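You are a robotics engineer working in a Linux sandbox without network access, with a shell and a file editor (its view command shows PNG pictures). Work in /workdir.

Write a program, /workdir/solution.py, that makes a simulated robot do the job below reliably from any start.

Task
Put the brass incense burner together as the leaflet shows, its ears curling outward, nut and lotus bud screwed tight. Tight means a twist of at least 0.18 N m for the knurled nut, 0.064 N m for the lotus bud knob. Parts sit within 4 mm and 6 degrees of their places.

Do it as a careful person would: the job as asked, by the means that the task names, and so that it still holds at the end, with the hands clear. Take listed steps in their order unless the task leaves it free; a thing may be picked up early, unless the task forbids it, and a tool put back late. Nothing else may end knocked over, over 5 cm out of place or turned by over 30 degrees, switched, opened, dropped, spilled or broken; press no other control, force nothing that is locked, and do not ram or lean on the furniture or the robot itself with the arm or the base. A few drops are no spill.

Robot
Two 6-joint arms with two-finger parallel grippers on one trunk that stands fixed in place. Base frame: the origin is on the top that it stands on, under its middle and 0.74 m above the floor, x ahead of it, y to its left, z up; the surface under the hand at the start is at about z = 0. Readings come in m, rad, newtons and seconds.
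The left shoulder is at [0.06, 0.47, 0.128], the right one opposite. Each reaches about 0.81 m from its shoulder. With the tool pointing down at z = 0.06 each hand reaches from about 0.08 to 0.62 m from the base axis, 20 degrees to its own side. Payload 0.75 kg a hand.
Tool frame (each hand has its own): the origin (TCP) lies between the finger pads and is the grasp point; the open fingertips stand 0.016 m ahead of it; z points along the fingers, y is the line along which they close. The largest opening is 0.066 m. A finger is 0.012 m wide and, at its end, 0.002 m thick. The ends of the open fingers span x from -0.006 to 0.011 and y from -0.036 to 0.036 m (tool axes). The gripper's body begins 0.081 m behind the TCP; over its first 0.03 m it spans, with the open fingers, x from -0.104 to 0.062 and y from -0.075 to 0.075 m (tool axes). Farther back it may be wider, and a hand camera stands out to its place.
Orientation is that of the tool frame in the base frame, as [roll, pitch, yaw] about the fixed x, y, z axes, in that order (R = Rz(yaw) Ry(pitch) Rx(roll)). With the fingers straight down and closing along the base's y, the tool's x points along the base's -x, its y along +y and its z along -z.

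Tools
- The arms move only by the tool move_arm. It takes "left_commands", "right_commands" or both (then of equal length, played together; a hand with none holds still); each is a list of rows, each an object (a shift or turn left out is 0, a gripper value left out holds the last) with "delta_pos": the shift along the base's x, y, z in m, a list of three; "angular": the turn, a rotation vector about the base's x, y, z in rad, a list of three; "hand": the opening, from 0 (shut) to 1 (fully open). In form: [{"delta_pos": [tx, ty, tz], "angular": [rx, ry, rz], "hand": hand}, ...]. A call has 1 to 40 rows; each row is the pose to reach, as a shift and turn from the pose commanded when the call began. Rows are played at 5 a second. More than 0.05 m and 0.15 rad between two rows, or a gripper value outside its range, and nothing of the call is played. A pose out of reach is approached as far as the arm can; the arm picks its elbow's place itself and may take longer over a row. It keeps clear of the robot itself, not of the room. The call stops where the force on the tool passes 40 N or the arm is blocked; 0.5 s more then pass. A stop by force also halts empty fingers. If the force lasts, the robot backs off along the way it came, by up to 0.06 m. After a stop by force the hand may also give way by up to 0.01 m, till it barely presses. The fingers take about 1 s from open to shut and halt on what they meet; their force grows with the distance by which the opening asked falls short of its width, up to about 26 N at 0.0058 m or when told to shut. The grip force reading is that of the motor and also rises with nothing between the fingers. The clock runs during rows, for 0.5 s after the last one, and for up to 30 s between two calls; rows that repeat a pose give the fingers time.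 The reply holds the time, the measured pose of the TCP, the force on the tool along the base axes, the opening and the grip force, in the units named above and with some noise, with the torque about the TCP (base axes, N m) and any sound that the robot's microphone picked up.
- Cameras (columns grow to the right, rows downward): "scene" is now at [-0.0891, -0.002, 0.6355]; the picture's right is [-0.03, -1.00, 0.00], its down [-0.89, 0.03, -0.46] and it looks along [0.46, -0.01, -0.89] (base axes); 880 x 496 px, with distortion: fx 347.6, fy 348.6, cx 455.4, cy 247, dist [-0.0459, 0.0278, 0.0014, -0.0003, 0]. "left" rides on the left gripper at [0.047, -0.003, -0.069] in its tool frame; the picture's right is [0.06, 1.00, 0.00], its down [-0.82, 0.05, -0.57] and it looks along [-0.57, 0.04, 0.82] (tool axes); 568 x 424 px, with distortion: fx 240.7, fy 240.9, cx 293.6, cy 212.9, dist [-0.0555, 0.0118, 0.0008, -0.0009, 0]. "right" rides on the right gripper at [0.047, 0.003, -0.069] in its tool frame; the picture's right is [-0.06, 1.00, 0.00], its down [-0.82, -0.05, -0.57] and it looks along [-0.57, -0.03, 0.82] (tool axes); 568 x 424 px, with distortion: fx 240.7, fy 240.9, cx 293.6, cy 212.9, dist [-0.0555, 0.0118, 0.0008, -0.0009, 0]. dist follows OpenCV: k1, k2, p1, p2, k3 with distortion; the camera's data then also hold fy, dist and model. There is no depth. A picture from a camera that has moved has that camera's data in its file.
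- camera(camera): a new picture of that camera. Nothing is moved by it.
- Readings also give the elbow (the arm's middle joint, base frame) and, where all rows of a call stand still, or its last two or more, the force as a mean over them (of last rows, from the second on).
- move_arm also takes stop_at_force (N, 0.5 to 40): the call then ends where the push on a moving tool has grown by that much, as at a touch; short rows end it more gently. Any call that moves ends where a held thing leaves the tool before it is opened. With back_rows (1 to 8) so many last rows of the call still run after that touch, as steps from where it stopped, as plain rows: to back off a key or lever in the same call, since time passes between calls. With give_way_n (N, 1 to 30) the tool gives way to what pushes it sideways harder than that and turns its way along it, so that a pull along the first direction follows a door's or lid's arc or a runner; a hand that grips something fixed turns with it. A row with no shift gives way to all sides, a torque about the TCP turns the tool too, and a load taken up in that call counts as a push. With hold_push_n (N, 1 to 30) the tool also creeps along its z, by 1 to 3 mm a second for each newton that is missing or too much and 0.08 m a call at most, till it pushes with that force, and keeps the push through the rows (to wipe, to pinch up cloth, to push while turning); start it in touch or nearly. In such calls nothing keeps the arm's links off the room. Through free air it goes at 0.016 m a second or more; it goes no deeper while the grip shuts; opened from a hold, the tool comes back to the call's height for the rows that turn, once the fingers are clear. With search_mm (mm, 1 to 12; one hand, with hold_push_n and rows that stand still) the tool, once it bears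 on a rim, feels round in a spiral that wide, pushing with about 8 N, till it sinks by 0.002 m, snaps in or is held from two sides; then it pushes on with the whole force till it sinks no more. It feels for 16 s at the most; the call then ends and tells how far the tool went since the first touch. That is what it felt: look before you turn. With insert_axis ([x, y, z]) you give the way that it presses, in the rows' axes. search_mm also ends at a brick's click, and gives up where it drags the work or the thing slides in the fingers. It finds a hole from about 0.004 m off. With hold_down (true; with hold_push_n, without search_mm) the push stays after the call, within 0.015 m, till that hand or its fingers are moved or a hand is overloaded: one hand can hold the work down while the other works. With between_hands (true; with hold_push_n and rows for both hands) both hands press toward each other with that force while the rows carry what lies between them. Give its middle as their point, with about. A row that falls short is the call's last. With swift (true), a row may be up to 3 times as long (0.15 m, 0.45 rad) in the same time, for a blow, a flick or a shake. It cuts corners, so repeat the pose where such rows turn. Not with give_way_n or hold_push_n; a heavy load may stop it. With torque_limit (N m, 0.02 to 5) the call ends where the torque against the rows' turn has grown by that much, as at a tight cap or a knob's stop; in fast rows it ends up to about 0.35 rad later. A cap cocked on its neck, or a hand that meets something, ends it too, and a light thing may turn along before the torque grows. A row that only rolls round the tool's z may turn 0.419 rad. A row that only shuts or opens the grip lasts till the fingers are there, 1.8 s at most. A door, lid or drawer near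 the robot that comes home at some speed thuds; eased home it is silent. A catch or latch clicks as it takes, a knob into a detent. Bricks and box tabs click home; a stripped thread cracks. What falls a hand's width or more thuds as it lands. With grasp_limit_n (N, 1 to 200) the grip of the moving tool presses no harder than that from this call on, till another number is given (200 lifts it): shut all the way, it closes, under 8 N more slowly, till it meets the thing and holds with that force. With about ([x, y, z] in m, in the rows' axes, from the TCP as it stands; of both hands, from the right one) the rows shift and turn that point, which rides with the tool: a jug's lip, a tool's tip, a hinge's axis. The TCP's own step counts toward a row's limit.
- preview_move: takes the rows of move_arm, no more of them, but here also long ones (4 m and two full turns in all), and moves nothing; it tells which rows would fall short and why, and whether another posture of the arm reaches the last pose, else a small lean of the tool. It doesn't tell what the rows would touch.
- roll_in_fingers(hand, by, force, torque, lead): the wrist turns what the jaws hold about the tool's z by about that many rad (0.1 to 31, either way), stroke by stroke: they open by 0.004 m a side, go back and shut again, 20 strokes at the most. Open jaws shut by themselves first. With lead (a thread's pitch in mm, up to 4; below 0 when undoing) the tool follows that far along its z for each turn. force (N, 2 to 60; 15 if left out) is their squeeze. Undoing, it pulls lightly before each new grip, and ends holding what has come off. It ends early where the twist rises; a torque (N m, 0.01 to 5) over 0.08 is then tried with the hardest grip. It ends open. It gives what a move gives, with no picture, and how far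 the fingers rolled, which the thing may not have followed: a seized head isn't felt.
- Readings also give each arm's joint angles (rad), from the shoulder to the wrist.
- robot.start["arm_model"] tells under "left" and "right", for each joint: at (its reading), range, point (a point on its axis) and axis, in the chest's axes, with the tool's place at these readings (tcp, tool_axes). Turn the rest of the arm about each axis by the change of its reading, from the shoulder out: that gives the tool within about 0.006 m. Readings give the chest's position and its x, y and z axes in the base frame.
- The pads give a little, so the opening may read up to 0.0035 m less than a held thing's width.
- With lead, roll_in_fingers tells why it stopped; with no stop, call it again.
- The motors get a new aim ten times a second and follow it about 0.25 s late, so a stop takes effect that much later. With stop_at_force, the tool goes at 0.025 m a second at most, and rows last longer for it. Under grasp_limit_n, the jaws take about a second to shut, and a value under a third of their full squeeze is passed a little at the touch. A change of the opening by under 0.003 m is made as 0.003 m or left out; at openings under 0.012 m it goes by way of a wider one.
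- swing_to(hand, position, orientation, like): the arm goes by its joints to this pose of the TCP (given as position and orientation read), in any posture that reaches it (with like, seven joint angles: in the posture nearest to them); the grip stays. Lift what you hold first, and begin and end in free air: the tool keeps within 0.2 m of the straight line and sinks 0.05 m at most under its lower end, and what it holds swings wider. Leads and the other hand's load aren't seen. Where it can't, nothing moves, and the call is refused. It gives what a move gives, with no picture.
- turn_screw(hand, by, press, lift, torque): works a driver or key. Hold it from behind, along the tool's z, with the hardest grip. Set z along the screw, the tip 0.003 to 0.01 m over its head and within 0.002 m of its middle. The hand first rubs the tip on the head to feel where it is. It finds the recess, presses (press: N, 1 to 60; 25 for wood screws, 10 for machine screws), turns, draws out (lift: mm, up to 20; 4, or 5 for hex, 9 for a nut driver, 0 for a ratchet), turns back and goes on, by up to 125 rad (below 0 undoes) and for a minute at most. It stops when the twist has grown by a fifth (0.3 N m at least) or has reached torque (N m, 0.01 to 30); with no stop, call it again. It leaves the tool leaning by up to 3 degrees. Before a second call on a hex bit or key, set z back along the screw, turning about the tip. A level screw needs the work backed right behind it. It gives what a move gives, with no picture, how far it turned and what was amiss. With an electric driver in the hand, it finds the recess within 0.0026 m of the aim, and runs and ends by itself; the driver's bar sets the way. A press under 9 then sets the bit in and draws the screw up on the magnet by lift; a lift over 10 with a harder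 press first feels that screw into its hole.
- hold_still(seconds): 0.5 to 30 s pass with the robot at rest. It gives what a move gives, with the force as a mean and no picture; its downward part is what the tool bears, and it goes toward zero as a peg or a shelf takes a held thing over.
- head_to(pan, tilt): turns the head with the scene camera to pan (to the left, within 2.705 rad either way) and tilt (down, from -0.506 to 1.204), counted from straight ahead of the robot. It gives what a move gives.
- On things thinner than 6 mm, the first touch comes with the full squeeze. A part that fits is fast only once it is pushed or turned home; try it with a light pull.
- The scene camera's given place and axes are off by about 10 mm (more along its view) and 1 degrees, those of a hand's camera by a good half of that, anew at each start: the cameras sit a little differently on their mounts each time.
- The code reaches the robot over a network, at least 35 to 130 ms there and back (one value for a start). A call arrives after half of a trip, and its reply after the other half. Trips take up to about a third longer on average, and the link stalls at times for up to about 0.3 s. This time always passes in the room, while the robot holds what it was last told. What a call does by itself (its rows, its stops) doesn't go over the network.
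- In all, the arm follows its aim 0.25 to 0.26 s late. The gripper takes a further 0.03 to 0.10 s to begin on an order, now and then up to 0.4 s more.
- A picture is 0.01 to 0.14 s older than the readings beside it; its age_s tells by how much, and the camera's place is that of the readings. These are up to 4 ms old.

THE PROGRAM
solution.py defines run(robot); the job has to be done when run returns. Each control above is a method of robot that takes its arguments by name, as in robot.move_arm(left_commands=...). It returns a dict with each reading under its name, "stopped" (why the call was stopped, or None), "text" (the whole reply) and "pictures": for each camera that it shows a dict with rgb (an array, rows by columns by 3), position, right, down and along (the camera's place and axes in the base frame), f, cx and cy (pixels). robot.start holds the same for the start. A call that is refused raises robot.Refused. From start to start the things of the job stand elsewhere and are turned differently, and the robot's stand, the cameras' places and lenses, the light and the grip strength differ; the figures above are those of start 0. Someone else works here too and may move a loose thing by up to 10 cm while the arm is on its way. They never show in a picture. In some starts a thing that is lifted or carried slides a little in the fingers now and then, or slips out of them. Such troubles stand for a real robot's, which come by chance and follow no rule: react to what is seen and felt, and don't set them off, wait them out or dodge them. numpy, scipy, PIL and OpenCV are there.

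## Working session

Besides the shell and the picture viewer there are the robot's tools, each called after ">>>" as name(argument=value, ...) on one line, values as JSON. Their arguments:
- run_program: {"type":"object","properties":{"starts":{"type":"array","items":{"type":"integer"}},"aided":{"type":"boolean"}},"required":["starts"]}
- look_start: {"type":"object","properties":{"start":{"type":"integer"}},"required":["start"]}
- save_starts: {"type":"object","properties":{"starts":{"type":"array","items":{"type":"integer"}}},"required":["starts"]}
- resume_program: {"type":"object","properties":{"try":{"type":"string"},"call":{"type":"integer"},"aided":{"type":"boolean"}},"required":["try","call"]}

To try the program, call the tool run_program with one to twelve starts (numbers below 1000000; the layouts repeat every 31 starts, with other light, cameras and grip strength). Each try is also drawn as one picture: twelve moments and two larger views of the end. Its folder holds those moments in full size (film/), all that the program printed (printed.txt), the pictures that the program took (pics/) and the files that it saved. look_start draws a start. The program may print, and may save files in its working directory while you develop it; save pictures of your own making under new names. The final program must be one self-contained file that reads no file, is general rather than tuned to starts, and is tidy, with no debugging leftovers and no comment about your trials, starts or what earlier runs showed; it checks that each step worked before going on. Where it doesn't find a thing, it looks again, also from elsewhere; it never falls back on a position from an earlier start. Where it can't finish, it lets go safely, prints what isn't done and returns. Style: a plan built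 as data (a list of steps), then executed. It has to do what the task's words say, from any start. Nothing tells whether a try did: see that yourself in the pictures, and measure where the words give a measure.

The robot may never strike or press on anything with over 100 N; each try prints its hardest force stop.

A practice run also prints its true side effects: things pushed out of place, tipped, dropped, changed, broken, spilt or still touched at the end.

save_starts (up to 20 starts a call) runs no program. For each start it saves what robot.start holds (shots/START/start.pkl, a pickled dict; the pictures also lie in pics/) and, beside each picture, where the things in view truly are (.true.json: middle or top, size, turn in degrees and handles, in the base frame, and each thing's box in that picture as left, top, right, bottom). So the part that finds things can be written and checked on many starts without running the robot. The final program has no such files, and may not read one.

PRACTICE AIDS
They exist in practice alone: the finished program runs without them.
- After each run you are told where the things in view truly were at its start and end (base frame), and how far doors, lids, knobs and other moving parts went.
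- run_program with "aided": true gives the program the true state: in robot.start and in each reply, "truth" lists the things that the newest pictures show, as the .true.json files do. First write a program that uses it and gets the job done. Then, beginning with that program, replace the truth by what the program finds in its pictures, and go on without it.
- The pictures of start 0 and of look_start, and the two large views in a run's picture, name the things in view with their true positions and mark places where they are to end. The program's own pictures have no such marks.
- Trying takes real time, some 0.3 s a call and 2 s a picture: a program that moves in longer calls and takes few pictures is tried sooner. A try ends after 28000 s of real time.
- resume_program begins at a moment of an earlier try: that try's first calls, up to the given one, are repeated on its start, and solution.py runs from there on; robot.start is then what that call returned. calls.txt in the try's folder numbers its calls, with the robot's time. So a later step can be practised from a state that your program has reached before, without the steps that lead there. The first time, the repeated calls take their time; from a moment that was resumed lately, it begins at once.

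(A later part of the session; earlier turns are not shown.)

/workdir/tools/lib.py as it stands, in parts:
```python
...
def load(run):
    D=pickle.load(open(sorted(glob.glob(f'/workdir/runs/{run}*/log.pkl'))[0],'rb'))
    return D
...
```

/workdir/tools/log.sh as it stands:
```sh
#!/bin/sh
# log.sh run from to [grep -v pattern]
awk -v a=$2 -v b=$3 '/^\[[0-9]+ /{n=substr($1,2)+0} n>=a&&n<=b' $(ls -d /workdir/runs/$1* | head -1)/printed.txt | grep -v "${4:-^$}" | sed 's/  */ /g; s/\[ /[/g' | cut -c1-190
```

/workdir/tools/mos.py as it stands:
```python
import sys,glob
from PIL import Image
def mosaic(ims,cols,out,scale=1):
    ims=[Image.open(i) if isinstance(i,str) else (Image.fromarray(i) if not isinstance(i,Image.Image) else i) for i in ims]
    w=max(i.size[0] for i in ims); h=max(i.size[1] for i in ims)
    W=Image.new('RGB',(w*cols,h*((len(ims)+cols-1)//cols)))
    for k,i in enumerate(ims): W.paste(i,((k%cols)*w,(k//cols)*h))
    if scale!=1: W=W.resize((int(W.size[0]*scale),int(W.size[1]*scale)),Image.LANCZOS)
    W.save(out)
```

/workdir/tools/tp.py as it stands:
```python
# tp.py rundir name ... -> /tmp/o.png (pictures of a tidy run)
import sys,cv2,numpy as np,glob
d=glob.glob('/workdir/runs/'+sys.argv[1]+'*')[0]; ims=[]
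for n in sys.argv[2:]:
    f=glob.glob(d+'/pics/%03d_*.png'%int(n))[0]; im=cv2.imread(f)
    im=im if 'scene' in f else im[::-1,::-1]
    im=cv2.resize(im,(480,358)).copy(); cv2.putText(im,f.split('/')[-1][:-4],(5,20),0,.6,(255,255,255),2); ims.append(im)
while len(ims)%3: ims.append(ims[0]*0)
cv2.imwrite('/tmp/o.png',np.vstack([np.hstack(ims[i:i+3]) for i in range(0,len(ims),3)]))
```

```bash
cd /workdir; grep -h -E "FREE. (bud|nut)" runs/033*/printed.txt | awk '{printf "%s %s; ", $(NF-1), $NF}'; echo; sh tools/log.sh 033_start167 505 700 "twist\|^\[[0-9]* [0-9]*s\]  *$" | cut -c1-150 | head -150
```

```text
nut 1.9; bud 1.0; nut 0.0; bud 0.0; nut 1.0; bud 1.0; nut 0.0; bud 0.0; nut 1.1; nut 0.0; bud 1.0; bud 1.0; bud 0.0; bud 1.1; nut 1.0; nut 2.2; nut 1.0; nut 0.0; bud 2.6; bud 0.0; bud 1.0; nut 1.0; nut 0.0; bud 3.0; bud 0.0; bud 1.0; nut 1.1; nut 0.0; bud 2.1; bud 0.0; bud 2.0; bud 3.5; nut 1.1; nut 0.0; bud 3.5; bud 1.3; bud 0.0; bud 1.1; nut 1.2; nut 0.0; bud 4.1; bud 1.1; bud 0.0; bud 1.0; nut 1.2; nut 1.1; nut 0.0; bud 1.7; bud 0.0; bud 1.0; bud 0.0; bud 1.0; bud 1.0; bud 1.2; bud 1.0; bud 0.0; bud 1.5; bud 1.1; bud 0.0; bud 1.0; nut 1.2; nut 0.0; bud 2.6; bud 0.0; 
[506 837s] fit l bud q 0.50 n 52 s 7 [2.9 1.3 -1.4] [-0.3 -0.9 2.5]
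[506 837s] bud err [2.8 0.4 0.1] tilt 0
[508 839s] fit l bud q 0.42 n 63 s 4 [0.4 -0. -0.5] [-1.4 0.4 -2.8]
[508 839s] bud err [2.9 0.6 0.1] tilt 0
[510 840s] fit l bud q 0.33 n 72 s 6 [1.5 -1.7 -1.6] [-1.5 0.9 0.2]
[510 840s] bud err [3. 0.5 0.1] tilt 0
[512 842s] fit l bud q 0.40 n 120 s 6 [-0.2 0.5 0.1] [2.3 2. 1.6]
[512 842s] bud err [3.1 0.3 0.1] tilt 0
[513 844s] gripped width 24.9 off [-0.2 0.1 -0.2]
[515 846s] fit l bud q 0.40 n 116 s 2 [-0.6 0.7 0.5] [3.1 1.6 -0.1]
[515 846s] bud err [3.3 0.1 0.8] tilt 0
[515 846s] == mark in bud
[515 846s] FIT IN bud
[515 846s] VANTAGE {} [0. 0.] 103.0
[516 848s] !! move_arm stopped in row 6 (left hand): the held thing left the tool; the commanded pose is now the measured one []
[517 849s] TROUBLE the left arm was stopped: stopped in row 6 (left hand): the held thing left the tool; the commanded pose is now the measured one ['
[517 849s] BACK OUT
[518 850s] LOSE bud back_out
[518 850s] TROUBLE the bud is not where it was ['steps', 'perform', 'back_out', 'lose']
[526 864s] found True bud err [-3.1 3.6 9.1] tilt 123
[529 869s] inspected bud err [2.7 0.8 1.3] tilt 123 yaw -170 -107.0
[529 869s] FREE? bud 1.0
[529 869s] TAKE bud left pitch 0 cost 11.3 relay
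[531 877s] fit l bud q 0.14 n 89 s 2 [3.7 1.8 -3.9] [0.3 0.2 -0.9]
[531 877s] bud err [2.7 0.8 1.3] tilt 123
[531 877s] LOSE bud see
[531 877s] TROUBLE the bud is not where it was ['take', 'close_on', 'reach_for', 'see', 'lose']
[531 877s] BACK OUT
[540 890s] found True bud err [-5.8 3.8 1.3] tilt 123
[543 895s] inspected bud err [-4.9 4.6 9.1] tilt 123 yaw -33 -107.0
[543 895s] FREE? bud 0.0
[543 895s] TAKE bud left pitch 0 cost 0.0 final
[545 898s] fit l bud q 0.34 n 46 s 16 [6.9 -6.3 -16.7] [-0.5 1. 0.6]
[545 898s] bud err [-1.3 1.4 9.1] tilt 123
[547 899s] fit l bud q 0.31 n 60 s 4 [0.9 -4.1 -9.5] [-0.3 1.7 0.8]
[547 899s] bud err [-0.2 0.4 9.1] tilt 123
[550 902s] fit l bud q 0.29 n 74 s 7 [-0. -2.4 -3.8] [-0.6 -0.4 4.4]
[550 902s] bud err [-0.5 0.5 9.1] tilt 123
[555 907s] fit l bud q 0.25 n 116 s 2 [1. -2.2 -2.8] [-0.8 -1. -0.1]
[555 907s] bud err [-0.5 0.5 9.1] tilt 123
[556 909s] gripped width 25.1 off [1.3 2.8 -0.3]
[558 911s] fit l bud q 0.41 n 115 s 7 [0.1 2.2 1.9] [-5.1 2.3 -0. ]
[558 911s] bud err [0.3 0. 6.5] tilt 132
[558 911s] == mark in bud
[558 911s] FIT IN bud
[558 911s] VANTAGE {} [0. 0.] 91.0
[560 916s] fit l bud q 0.34 n 114 s 3 [-0.4 1.3 2.2] [-2.6 1.5 -0. ]
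[560 916s] fit l lid q 0.56 n 193 s 1 [-0.6 2.8 5.6] [0. -0.8 0.5]
[560 916s] bud err [0.7 0. 3.7] tilt 132 | lid err [2.1 0.1 0.9] tilt 0
[563 919s] fit l bud q 0.36 n 115 s 1 [-0.1 0.8 1.6] [-1.5 0.2 0. ]
[563 919s] fit l lid q 0.53 n 175 s 1 [-0.5 1. 4. ] [-0.1 -0.5 -0.1]
[563 919s] bud err [1.5 -0. 3.4] tilt 132 | lid err [2.1 0.1 0.9] tilt 0
[572 930s] lower from 8.0 to -12.0: at -6.5 side [0.3 -0.6] F [2.2 -6.4 15.8]
[573 931s] felt err [1. 1.2 10.2] tilt 132 | err [2.1 0.1 0.8] tilt 0
[577 934s] fit l bud q 0.42 n 114 s 6 [-0.5 1. -1.4] [-2.1 1.3 0. ]
[577 934s] fit l lid q 0.51 n 169 s 7 [-0.7 0.6 6.8] [-0.4 -0.4 -0.8]
[577 934s] bud err [0. 2.4 9.2] tilt 133 | lid err [2.1 0.1 0.9] tilt 0
[584 942s] lower from 16.4 to -1.0: at 9.6 side [1.9 0.3] F [4.5 -10.7 18.8]
[588 949s] !! move_arm None ['heard: thud']
[590 953s] fit l lid q 0.50 n 169 s 5 [-0.7 2.6 5.1] [0.2 0. 4.6]
[590 953s] fit l bud q 0.02 n 123 s 17 [-2.8 0.4 0.6] [0.1 -0.8 0.1]
[590 953s] lid err [2.8 0.1 0.9] tilt 0 | bud err [-223.4 113. 197.6] tilt 123
[593 957s] LOSE bud regrip
[593 957s] TROUBLE the bud is not where it was ['perform', 'screw', 'regrip', 'lose']
[593 957s] BACK OUT
[602 971s] found True bud err [2.9 0.4 1.3] tilt 123
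[605 976s] inspected bud err [3.3 -1.8 1.3] tilt 123 yaw -121 140.0
[605 976s] FREE? bud 1.0
[605 976s] TAKE bud right pitch 0 cost 11.3 relay
[608 992s] fit r bud q 0.14 n 106 s 4 [-1.1 5.2 3.3] [0.4 -0.3 -3.4]
[608 992s] bud err [3.3 -1.8 1.3] tilt 123
[608 992s] LOSE bud see
[608 992s] TROUBLE the bud is not where it was ['take', 'close_on', 'reach_for', 'see', 'lose']
[608 992s] BACK OUT
[617 1006s] found True bud err [-4.5 -0.7 9.1] tilt 123
[620 1010s] inspected bud err [1.3 2.1 1.3] tilt 123 yaw -170 140.0
[620 1010s] FREE? bud 1.0
[620 1010s] TAKE bud right pitch 0 cost 11.3 relay
[622 1018s] fit r bud q 0.23 n 95 s 1 [1.9 0.6 -0.9] [0. -0.3 1.2]
[622 1018s] bud err [1.3 2.1 1.3] tilt 123
[622 1018s] LOSE bud see
[622 1018s] TROUBLE the bud is not where it was ['take', 'close_on', 'reach_for', 'see', 'lose']
[622 1018s] BACK OUT
[631 1032s] found True bud err [-6.7 -0.3 1.3] tilt 123
[634 1036s] inspected bud err [-6.7 -0.3 1.3] tilt 123 yaw -170 140.0
[634 1036s] FREE? bud 1.2
[634 1036s] TAKE bud right pitch 0 cost 11.5 relay
[636 1046s] fit r bud q 0.35 n 67 s 1 [7.6 0.7 1.3] [0.1 -0.4 7.1]
[636 1046s] bud err [-5. 2.4 1.3] tilt 123
[638 1048s] fit r bud q 0.33 n 87 s 1 [1.3 0.4 2.9] [0.2 -0.1 1.2]
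[638 1048s] bud err [-4.7 2.9 1.3] tilt 123
[640 1049s] fit r bud q 0.28 n 97 s 5 [1.3 0.3 2.4] [0.1 0.1 4.6]
[640 1049s] bud err [-4.4 3.7 1.3] tilt 123
[642 1051s] fit r bud q 0.30 n 125 s 4 [1.7 0.6 3.4] [-0.2 1. 3.5]
[642 1051s] bud err [-3.9 4.4 1.3] tilt 123
[645 1055s] gripped width 24.9 off [-0.8 0. -0.7]
[647 1057s] fit r bud q 0.42 n 85 s 2 [1.9 0.8 1.9] [2.5 -4.4 1.5]
[647 1057s] bud err [-3.5 3.8 -1.3] tilt 125
[647 1057s] SET DOWN bud [400. -146. 13.3]
[650 1077s] fit r bud q 0.49 n 88 s 6 [0.3 0.3 1.8] [4.7 0.1 -1. ]
[650 1077s] bud err [-1.7 6.2 0.7] tilt 87
[656 1085s] lower from 12.0 to -16.0: at 0.6 side [1.6 0.8] F [-1.6 0.4 12.3]
[661 1090s] fit r bud q 0.47 n 73 s 0 [-0.2 0.5 0.1] [-0.2 -0. -0.3]
[661 1090s] bud err [-1.7 6. 0.3] tilt 91
[662 1090s] FREE? bud 1.0
[662 1090s] TAKE bud left pitch 50 cost 6.1 relay
[665 1105s] fit l bud q 0.50 n 82 s 6 [2.3 -8.7 3.2] [-1.9 -0. -2.5]
[665 1105s] bud err [-0.5 4.1 0.3] tilt 91
[667 1107s] fit l bud q 0.44 n 63 s 6 [0.4 -6. -2.6] [1.3 -0.1 -0.8]
[667 1107s] bud err [0.1 3.3 0.3] tilt 91
[669 1108s] fit l bud q 0.43 n 70 s 3 [0.2 -6.2 -2.3] [0.5 0.1 2.5]
[669 1108s] bud err [0.2 2.5 0.3] tilt 91
[673 1112s] fit l bud q 0.39 n 81 s 3 [-0. -4.6 -1.9] [-0.6 0.6 -1.4]
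[673 1112s] bud err [0.6 1.7 0.3] tilt 91
[674 1114s] gripped width 24.9 off [-2.2 -0.1 0.2]
[676 1116s] fit l bud q 0.36 n 51 s 1 [-0.2 -3.1 -0.9] [-0.9 0.2 1.6]
[676 1116s] bud err [1.7 0.6 1.4] tilt 89
[676 1116s] SET DOWN bud [400. 50. 0.]
[678 1126s] fit l bud q 0.53 n 70 s 1 [-0.3 -0.3 -2.8] [1. 1. -0.4]
[678 1126s] bud err [1.2 0.6 3.8] tilt 1
[683 1132s] lower from 12.0 to -16.0: at 3.8 side [1.1 0.4] F [-6.8 7.5 8.1]
[688 1138s] fit l bud q 0.56 n 56 s 3 [-0.7 -0.9 -0.8] [-0.9 0.8 2.5]
[688 1138s] bud err [1.4 0.7 0.1] tilt 0
[689 1138s] FREE? bud 0.0
[689 1138s] TAKE bud left pitch 0 cost 0.0 final
[691 1145s] fit l bud q 0.48 n 52 s 9 [3.1 -0.9 -2.3] [-0. -1. 6.2]
[691 1145s] bud err [1.8 0.7 0.1] tilt 0
[693 1147s] fit l bud q 0.44 n 64 s 9 [0.5 -0.3 -1.1] [-0.2 -1.5 3.2]
[693 1147s] bud err [1.7 0.8 0.1] tilt 0
[695 1148s] fit l bud q 0.37 n 73 s 6 [0.8 -0.8 -0.6] [-0.3 -1. -4.3]
[695 1148s] bud err [1.6 0.9 0.1] tilt 0
[697 1150s] fit l bud q 0.34 n 120 s 5 [-0. -0.2 1. ] [1.4 1.4 1.3]
[697 1150s] bud err [1.7 0.7 0.1] tilt 0
[698 1152s] gripped width 25.1 off [-0.8 0.5 -1.4]
[700 1154s] fit l bud q 0.38 n 122 s 2 [-1.1 0.7 0.8] [2.6 1.1 -0.1]
[700 1154s] bud err [1.8 0.4 0.4] tilt 1
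[700 1154s] == mark in bud
[700 1154s] FIT IN bud
[700 1154s] VANTAGE {} [0. 0.] 105.0
```

```bash
cd /workdir; sh tools/log.sh 033_start143 268 280 | cut -c1-170; sh tools/log.sh 033_start148 318 352 "twist" | cut -c1-150; python - <<'E'
import sys; sys.path.insert(0,'/workdir/tools')
from lib import *
for run,c in (('033_start143',273),('033_start148',346)):
    D=load(run)
    for i in (c-2,c,c+1):
        n,k,r=D['log'][i]; print(i,n,r.get('left_joint angles'),r.get('left_position'),[l for l in r['text'].split('\n') if 'reach' in l])
E
awk '$2>770' runs/032_start143/calls.txt | awk '{d=$2-p; p=$2; s=($4=="camera")?"\nC":($4=="swing_to")?"S":sprintf("%.0f",d); printf "%s ", s}' | head -70
```

```text
[268 430s] fit l stand q 0.48 n 173 s 5 [-0.1 -0.1 -4.5] [0.4 -0.4 1.4]
[268 430s] fit l first ear q 0.62 n 170 s 1 [-0.7 -1. 1.4] [1.4 -0.8 0.4]
[268 430s] stand err [0.5 -3.9 0. ] tilt 0 | first ear err [-0.1 -4.2 0.8] tilt 1
[270 432s] fit l first ear q 0.59 n 186 s 0 [-0. -0.2 0.7] [0.2 -0.1 0.2]
[270 432s] first ear err [-0.1 -4.2 0.9] tilt 1
[272 433s] fit l first ear q 0.50 n 205 s 4 [-0.3 0.6 -0.4] [-1. 1. 1.4]
[272 433s] first ear err [-0.1 -3.9 0.8] tilt 1
[274 436s] TROUBLE the left arm was stopped: out of reach ['take', 'close_on', 'reach_for', 'settle', 'line', 'follow']
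[274 436s] BACK OUT
[321 517s] fit r bowl q 0.48 n 455 s 1 [-0.2 0.2 -0.1] [-0.2 -0.3 -0.1]
[321 517s] fit r first ear q 0.46 n 102 s 8 [2.5 -3.7 2.2] [1.5 0.6 2.1]
[321 517s] bowl err [1.6 1.4 0.3] tilt 0 | first ear err [-0.1 2.1 -0.2] tilt 3
[322 525s] == mark put_in_socket second ear
[322 525s] SOCKETS from 42.2
[324 529s] fit l bowl q 0.79 n 115 s 3 [1.3 0.5 -2.4] [0.8 0.5 0.3]
[324 529s] bowl err [1.7 1.3 0.3] tilt 0
[325 529s] LOSE foot find_sockets
[325 529s] TROUBLE the foot is not where it was ['perform', 'put_in_socket', 'find_sockets', 'lose']
[325 529s] BACK OUT
[334 543s] found True foot err [-1.1 -1. -0. ] tilt 0
[334 543s] SOCKETS from 45.0
[336 549s] fit l bowl q 0.64 n 275 s 0 [3.9 3.3 -2. ] [0.5 0.2 -2.2]
[336 549s] bowl err [-0.3 -0.9 0.2] tilt 0
[338 549s] fit l bowl q 0.65 n 270 s 0 [-0.2 0.4 0.9] [0.1 0.1 0. ]
[338 549s] bowl err [-0.2 -1.1 0.2] tilt 0
[338 549s] SOCKETS to 42.4 43.0
[339 549s] FREE? second ear 2.9
[339 549s] TAKE second ear left pitch -15 cost 7.9 final
[341 556s] fit l stand q 0.48 n 191 s 2 [4.5 -0. 0.5] [-0.1 -0.2 -0.7]
[341 556s] fit l second ear q 0.46 n 205 s 0 [0.5 0.2 0.6] [-0.5 -0.1 0.5]
[341 556s] stand err [1.2 -0.8 0.2] tilt 0 | second ear err [1.3 -0.7 0.7] tilt 1
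[343 558s] fit l second ear q 0.47 n 148 s 0 [0.2 0.3 -0. ] [0.1 0.1 -0.2]
[343 558s] second ear err [1.4 -0.5 0.7] tilt 1
[345 559s] fit l second ear q 0.52 n 187 s 0 [-0.1 0.3 0.7] [-0.2 0.3 -0.2]
[345 559s] second ear err [1.4 -0.5 0.7] tilt 1
[347 561s] TROUBLE the left arm was stopped: out of reach ['take', 'close_on', 'reach_for', 'settle', 'line', 'follow']
[347 561s] BACK OUT
271 move_arm [0.562, -0.546, 0.0, 2.628, -0.098, 1.082, 1.749] [0.198, 0.4035, 0.0696] []
273 move_arm [0.56, -0.529, 0.0, 2.648, -0.098, 1.047, 1.751] [0.1975, 0.4035, 0.0618] ["left hand out of reach, approached as far as the arm can: row 2 (row 2: the arm would meet the robot's body; short by 0.006 m and 0.0 rad)"]
274 swing_to [0.562, -0.529, 0.0, 2.648, -0.101, 1.047, 1.752] [0.1977, 0.4038, 0.0616] []
344 move_arm [0.586, -0.508, 0.0, 2.628, -0.258, 1.133, -1.152] [0.2049, 0.4292, 0.0691] []
346 move_arm [0.586, -0.496, 0.0, 2.635, -0.262, 1.117, -1.138] [0.2045, 0.4298, 0.0652] ["left hand out of reach, approached as far as the arm can: row 2 (row 2: the arm would meet the robot's body; short by 0.008 m and 0.0 rad)"]
347 swing_to [0.592, -0.496, 0.0, 2.637, -0.262, 1.117, -1.134] [0.204, 0.4291, 0.0652] []
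771 S 1 3 
C 2 2 4 S 1 3 
C 1 1 1 2 4 S 1 3 
C 1 1 1 2 4 S 1 3 
C 2 2 4 S 1 3 
C 1 1 1 2 4 S 1 3 
C 1 1 1 2 4 S 1 3 
C 1 1 1 2 6 S 1 3 
C 2 2 6 S 1 3 
C 1 1 1 2 6 S 1 2 
C 1 1 1 3 6 S S 1 1 
C 1 1 1 3 8 S S 1 1 
C 1 1 1 3 6 S S 1 1 
C 2 1 1 3 2 S S 1 1 
C 2 3 3 S S 1 2 
C 1 1 1 2 5 S 1 4 
C 2 2 5 S 1 2 
C 1 1 1 3 5 S S 1 1 
C 1 1 1 3 7 S S 1 1 
C 1 1 1 3 6 S S 1 1 
C 1 1 1 3 2 S S 1 1 
C 1 1 1 3 3 S S 1 2 
C 1 1 1 2 6 S 1 4 
C 2 2 5 S 1 2 
C 1 1 1 3 5 S S 1 1 
C 1 1 1 3 9 S S 1 1 
C 2 1 1 3 7 S S 1 1 
C 2 1 1 3 2 S S 1 1 
C 2 3 3 S S 1 2 
C 2 1 1 2 6 S 1 3 
C 1 1 1 2 5 S 1 2 
C 2 3 6 S S 1 1 
C 1 1 1 3 6 S S 1 1 
C 1 1 1 3 2 S S 1 1 
C 1 1 1 3 4 S S 1 1 
C 2 1 1 3 7 S S 1 2 
C 2 1 1 2 5 S 1 3 
C 1 1 1 2 6 S 1 2 
C 2 3 8 S S 1 1 
C 1 1 1 3 11 S S 1 1 
C 2 1 1 3 4 S S 1 1 
C 2 1 1 3 4 S S 1 1 
C 2 1 1 3 4 S S 1 2 
C 2 1 1 2 6 S 1 4 
C 2 1 1 2 6 S 1 2 
C 2 1 1 3 5 S S 1 1 
C 1 1 1 3 7 S S 1 1 
C 1 1 1 3 7 S S 1 1 
C 1 1 1 3 6 S S 1 1 
C 1 1 1 3 5 S S 1 2 
C 1 1 1 2 6 S 1 3 
C 2 2 6 S 1 2 
C 1 1 1 3 4 S S 1 1 
C 2 3 12 S S 1 1 
C 1 1 1 3 2 S S 1 2 1 1 2 S 1 1 S 6 
```

```bash
cd /workdir; for s in 143 148 153 160; do echo == $s; awk '/mark tighten bud/{f=1} f' runs/033_start$s/printed.txt | grep -E "regrip|twist \{'|!!" | sed 's/  */ /g; s/stopped in row//; s/; the commanded.*//; s/(left hand)//; s/(right hand)//; s/(the readings.*//' | cut -c1-190 | head -9; done; ls runs/032_start143/pics | grep png | tail -42 | tr '\n' ' '
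```

```text
== 143
[604 914s] regrip h 61.5 in hand [-0.2 0.1 24.8] w 25.1 {'bud': (0.203, 39.0), 'lid': (0.157, 89.0), 'foot': (0.04, -92.0)}
[606 920s] !! move_arm  8 : the torque grew by the amount asked
[607 921s] twist {'torque_limit': 0.14600000000000002, 'hold_push_n': 9} False roll -0.353 cmd -0.355 z 203.5 F [ 3.6 -7.2 6. ] Tz 0.12 w 25.1
[612 926s] regrip h 61.8 in hand [-0.6 0.3 21.4] w 25.1 {'bud': (0.203, 35.0), 'lid': (0.157, 85.0), 'foot': (0.04, -92.0)}
[614 936s] !! move_arm  21 : the torque grew by the amount asked
[615 936s] twist {'torque_limit': 0.14600000000000002, 'hold_push_n': 9} False roll -0.035 cmd -0.037 z 191.5 F [ 5. -9.3 9.1] Tz 0.11 w 21.1
[622 943s] regrip h 61.9 in hand [ 0.2 0.3 23.4] w 25.4 {'bud': (0.203, 26.0), 'lid': (0.156, 76.0), 'foot': (0.04, -92.0)}
[624 947s] !! move_arm  3 : the torque grew by the amount asked
[625 948s] twist {'torque_limit': 0.12410000000000002, 'hold_push_n': 9} False roll -0.458 cmd -0.456 z 205.6 F [ 3.5 -7.3 8.3] Tz 0.09 w 25.4
== 148
[621 952s] regrip h 61.5 in hand [ 1.1 -0. 25.1] w 25.2 {'bud': (0.203, 93.0), 'lid': (0.156, -39.0), 'foot': (0.04, -97.0)}
[623 963s] !! move_arm  18 : the torque grew by the amount asked
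[624 963s] twist {'torque_limit': 0.14600000000000002, 'hold_push_n': 9} False roll -0.086 cmd -0.083 z 203.8 F [ 2.8 -6.6 6.8] Tz 0.11 w 25.4
[629 969s] regrip h 61.4 in hand [ 1.3 0.7 21.3] w 25.4 {'bud': (0.203, 81.0), 'lid': (0.156, -50.0), 'foot': (0.04, -97.0)}
[631 979s] !! move_arm  19 : the torque grew by the amount asked
[632 979s] twist {'torque_limit': 0.14600000000000002, 'hold_push_n': 9} False roll -0.092 cmd -0.088 z 190.8 F [ 3.3 -7.2 5.8] Tz 0.10 w 21.4
[640 988s] regrip h 61.7 in hand [-0.3 -0.1 24.9] w 25.2 {'bud': (0.203, 70.0), 'lid': (0.157, -61.0), 'foot': (0.04, -97.0)}
[642 992s] !! move_arm  3 : the torque grew by the amount asked
[643 993s] twist {'torque_limit': 0.12410000000000002, 'hold_push_n': 9} False roll -0.451 cmd -0.450 z 207.8 F [-0.4 2.4 -0.1] Tz 0.06 w 25.2
== 153
[681 1036s] regrip h 61.8 in hand [-0.1 -0.8 25.1] w 25.5 {'bud': (0.203, 45.0), 'lid': (0.157, 0.0), 'foot': (0.04, 39.0)}
[683 1040s] !! move_arm  4 : the torque grew by the amount asked
[684 1041s] twist {'torque_limit': 0.14600000000000002, 'hold_push_n': 9} False roll -0.449 cmd -0.449 z 207.1 F [-0.5 -2. -1.1] Tz -0.00 w 25.5
[689 1046s] regrip h 61.8 in hand [ 0.7 0.2 25.7] w 25.3 {'bud': (0.203, 42.0), 'lid': (0.156, -3.0), 'foot': (0.04, 39.0)}
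[691 1050s] !! move_arm  4 : the torque grew by the amount asked
[692 1050s] twist {'torque_limit': 0.14600000000000002, 'hold_push_n': 9} False roll -0.459 cmd -0.458 z 207.6 F [ 0.5 -0.4 -0.8] Tz 0.06 w 25.3
== 160
[674 1040s] regrip h 61.7 in hand [-0.8 0.3 24.7] w 24.8 {'bud': (0.203, 28.0), 'lid': (0.156, -83.0), 'foot': (0.04, -88.0)}
[676 1045s] !! move_arm  5 : the torque grew by the amount asked
[677 1046s] twist {'torque_limit': 0.14600000000000002, 'hold_push_n': 9} False roll -0.417 cmd -0.418 z 206.3 F [3.2 6.9 6.9] Tz 0.02 w 24.8
[684 1053s] regrip h 61.8 in hand [-0.3 -0.1 25.3] w 24.8 {'bud': (0.203, 23.0), 'lid': (0.157, -88.0), 'foot': (0.04, -88.0)}
[686 1057s] !! move_arm  4 : the torque grew by the amount asked
[687 1058s] twist {'torque_limit': 0.14600000000000002, 'hold_push_n': 9} False roll -0.430 cmd -0.431 z 206.8 F [2.8 7.6 6.5] Tz 0.05 w 24.8
598_left.png 607_left.png 616_left.png 624_left.png 633_left.png 643_left.png 654_left.png 664_left.png 674_left.png 682_left.png 692_left.png 699_left.png 709_left.png 720_left.png 730_left.png 740_left.png 750_left.png 760_left.png 767_left.png 777_left.png 787_left.png 798_left.png 808_left.png 816_left.png 825_left.png 835_left.png 843_left.png 853_left.png 863_left.png 873_left.png 884_left.png 893_left.png 902_left.png 910_left.png 921_left.png 931_left.png 941_left.png 951_left.png 961_left.png 970_left.png 980_left.png 990_left.png 
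```

```bash
cd /workdir; python tools/tp.py 032_start143 598 624 643 654 664 674 682 692 767 863 970 990; python - <<'E'
import json,glob
for f in sorted(glob.glob('/workdir/runs/032_start143/pics/*_left.json'))[-52:]:
    p=json.load(open(f))['position']; print(f[-13:-10],'%.1f'%(p[2]*1e3),end='; ')
E
```

```text
520 127.8; 522 302.9; 525 295.3; 535 285.7; 546 269.3; 555 275.7; 562 275.2; 572 273.2; 581 272.7; 588 272.2; 598 269.8; 607 271.2; 616 269.7; 624 265.1; 633 262.7; 643 258.9; 654 257.6; 664 254.7; 674 269.0; 682 260.5; 692 269.3; 699 261.8; 709 257.8; 720 256.5; 730 255.8; 740 269.1; 750 257.1; 760 269.3; 767 262.6; 777 256.3; 787 255.3; 798 255.1; 808 268.8; 816 260.8; 825 268.7; 835 268.0; 843 254.0; 853 258.2; 863 272.9; 873 257.8; 884 258.6; 893 270.7; 902 269.0; 910 256.6; 921 257.3; 931 257.1; 941 257.2; 951 258.1; 961 262.2; 970 269.0; 980 260.6; 990 258.6; 
```

View /tmp/o.png

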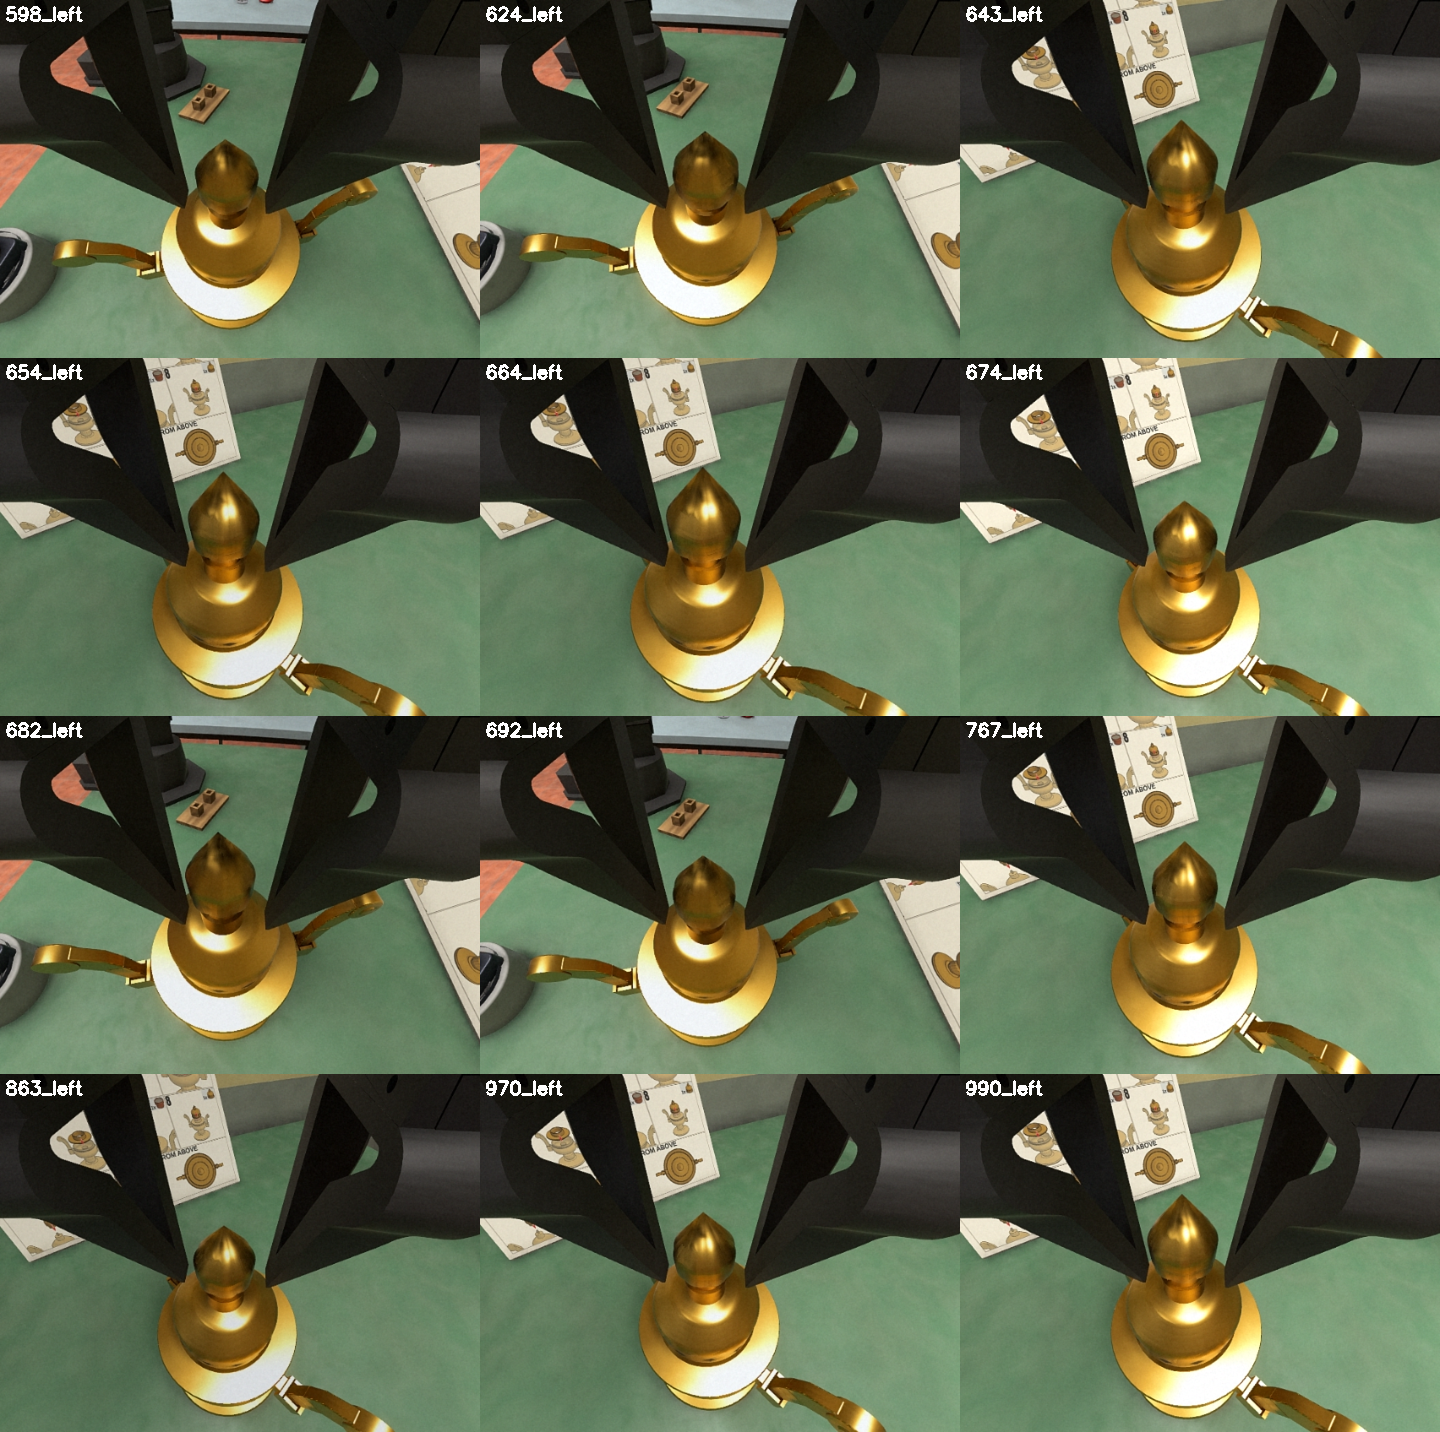

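```bash
cd /workdir; ls; wc -l src/*
```

```text
__pycache__
pics
runs
shots
solution.py
src
start0
tools
view
    91 src/a_head.py
   137 src/b_shapes.py
    83 src/c_parts.py
   278 src/d_vision.py
   104 src/e_survey.py
    78 src/f_belief.py
   197 src/g_arm.py
   131 src/h_grips.py
   250 src/i_plan.py
   335 src/j_world.py
   535 src/k_work.py
    43 src/l_main.py
  2262 total
```

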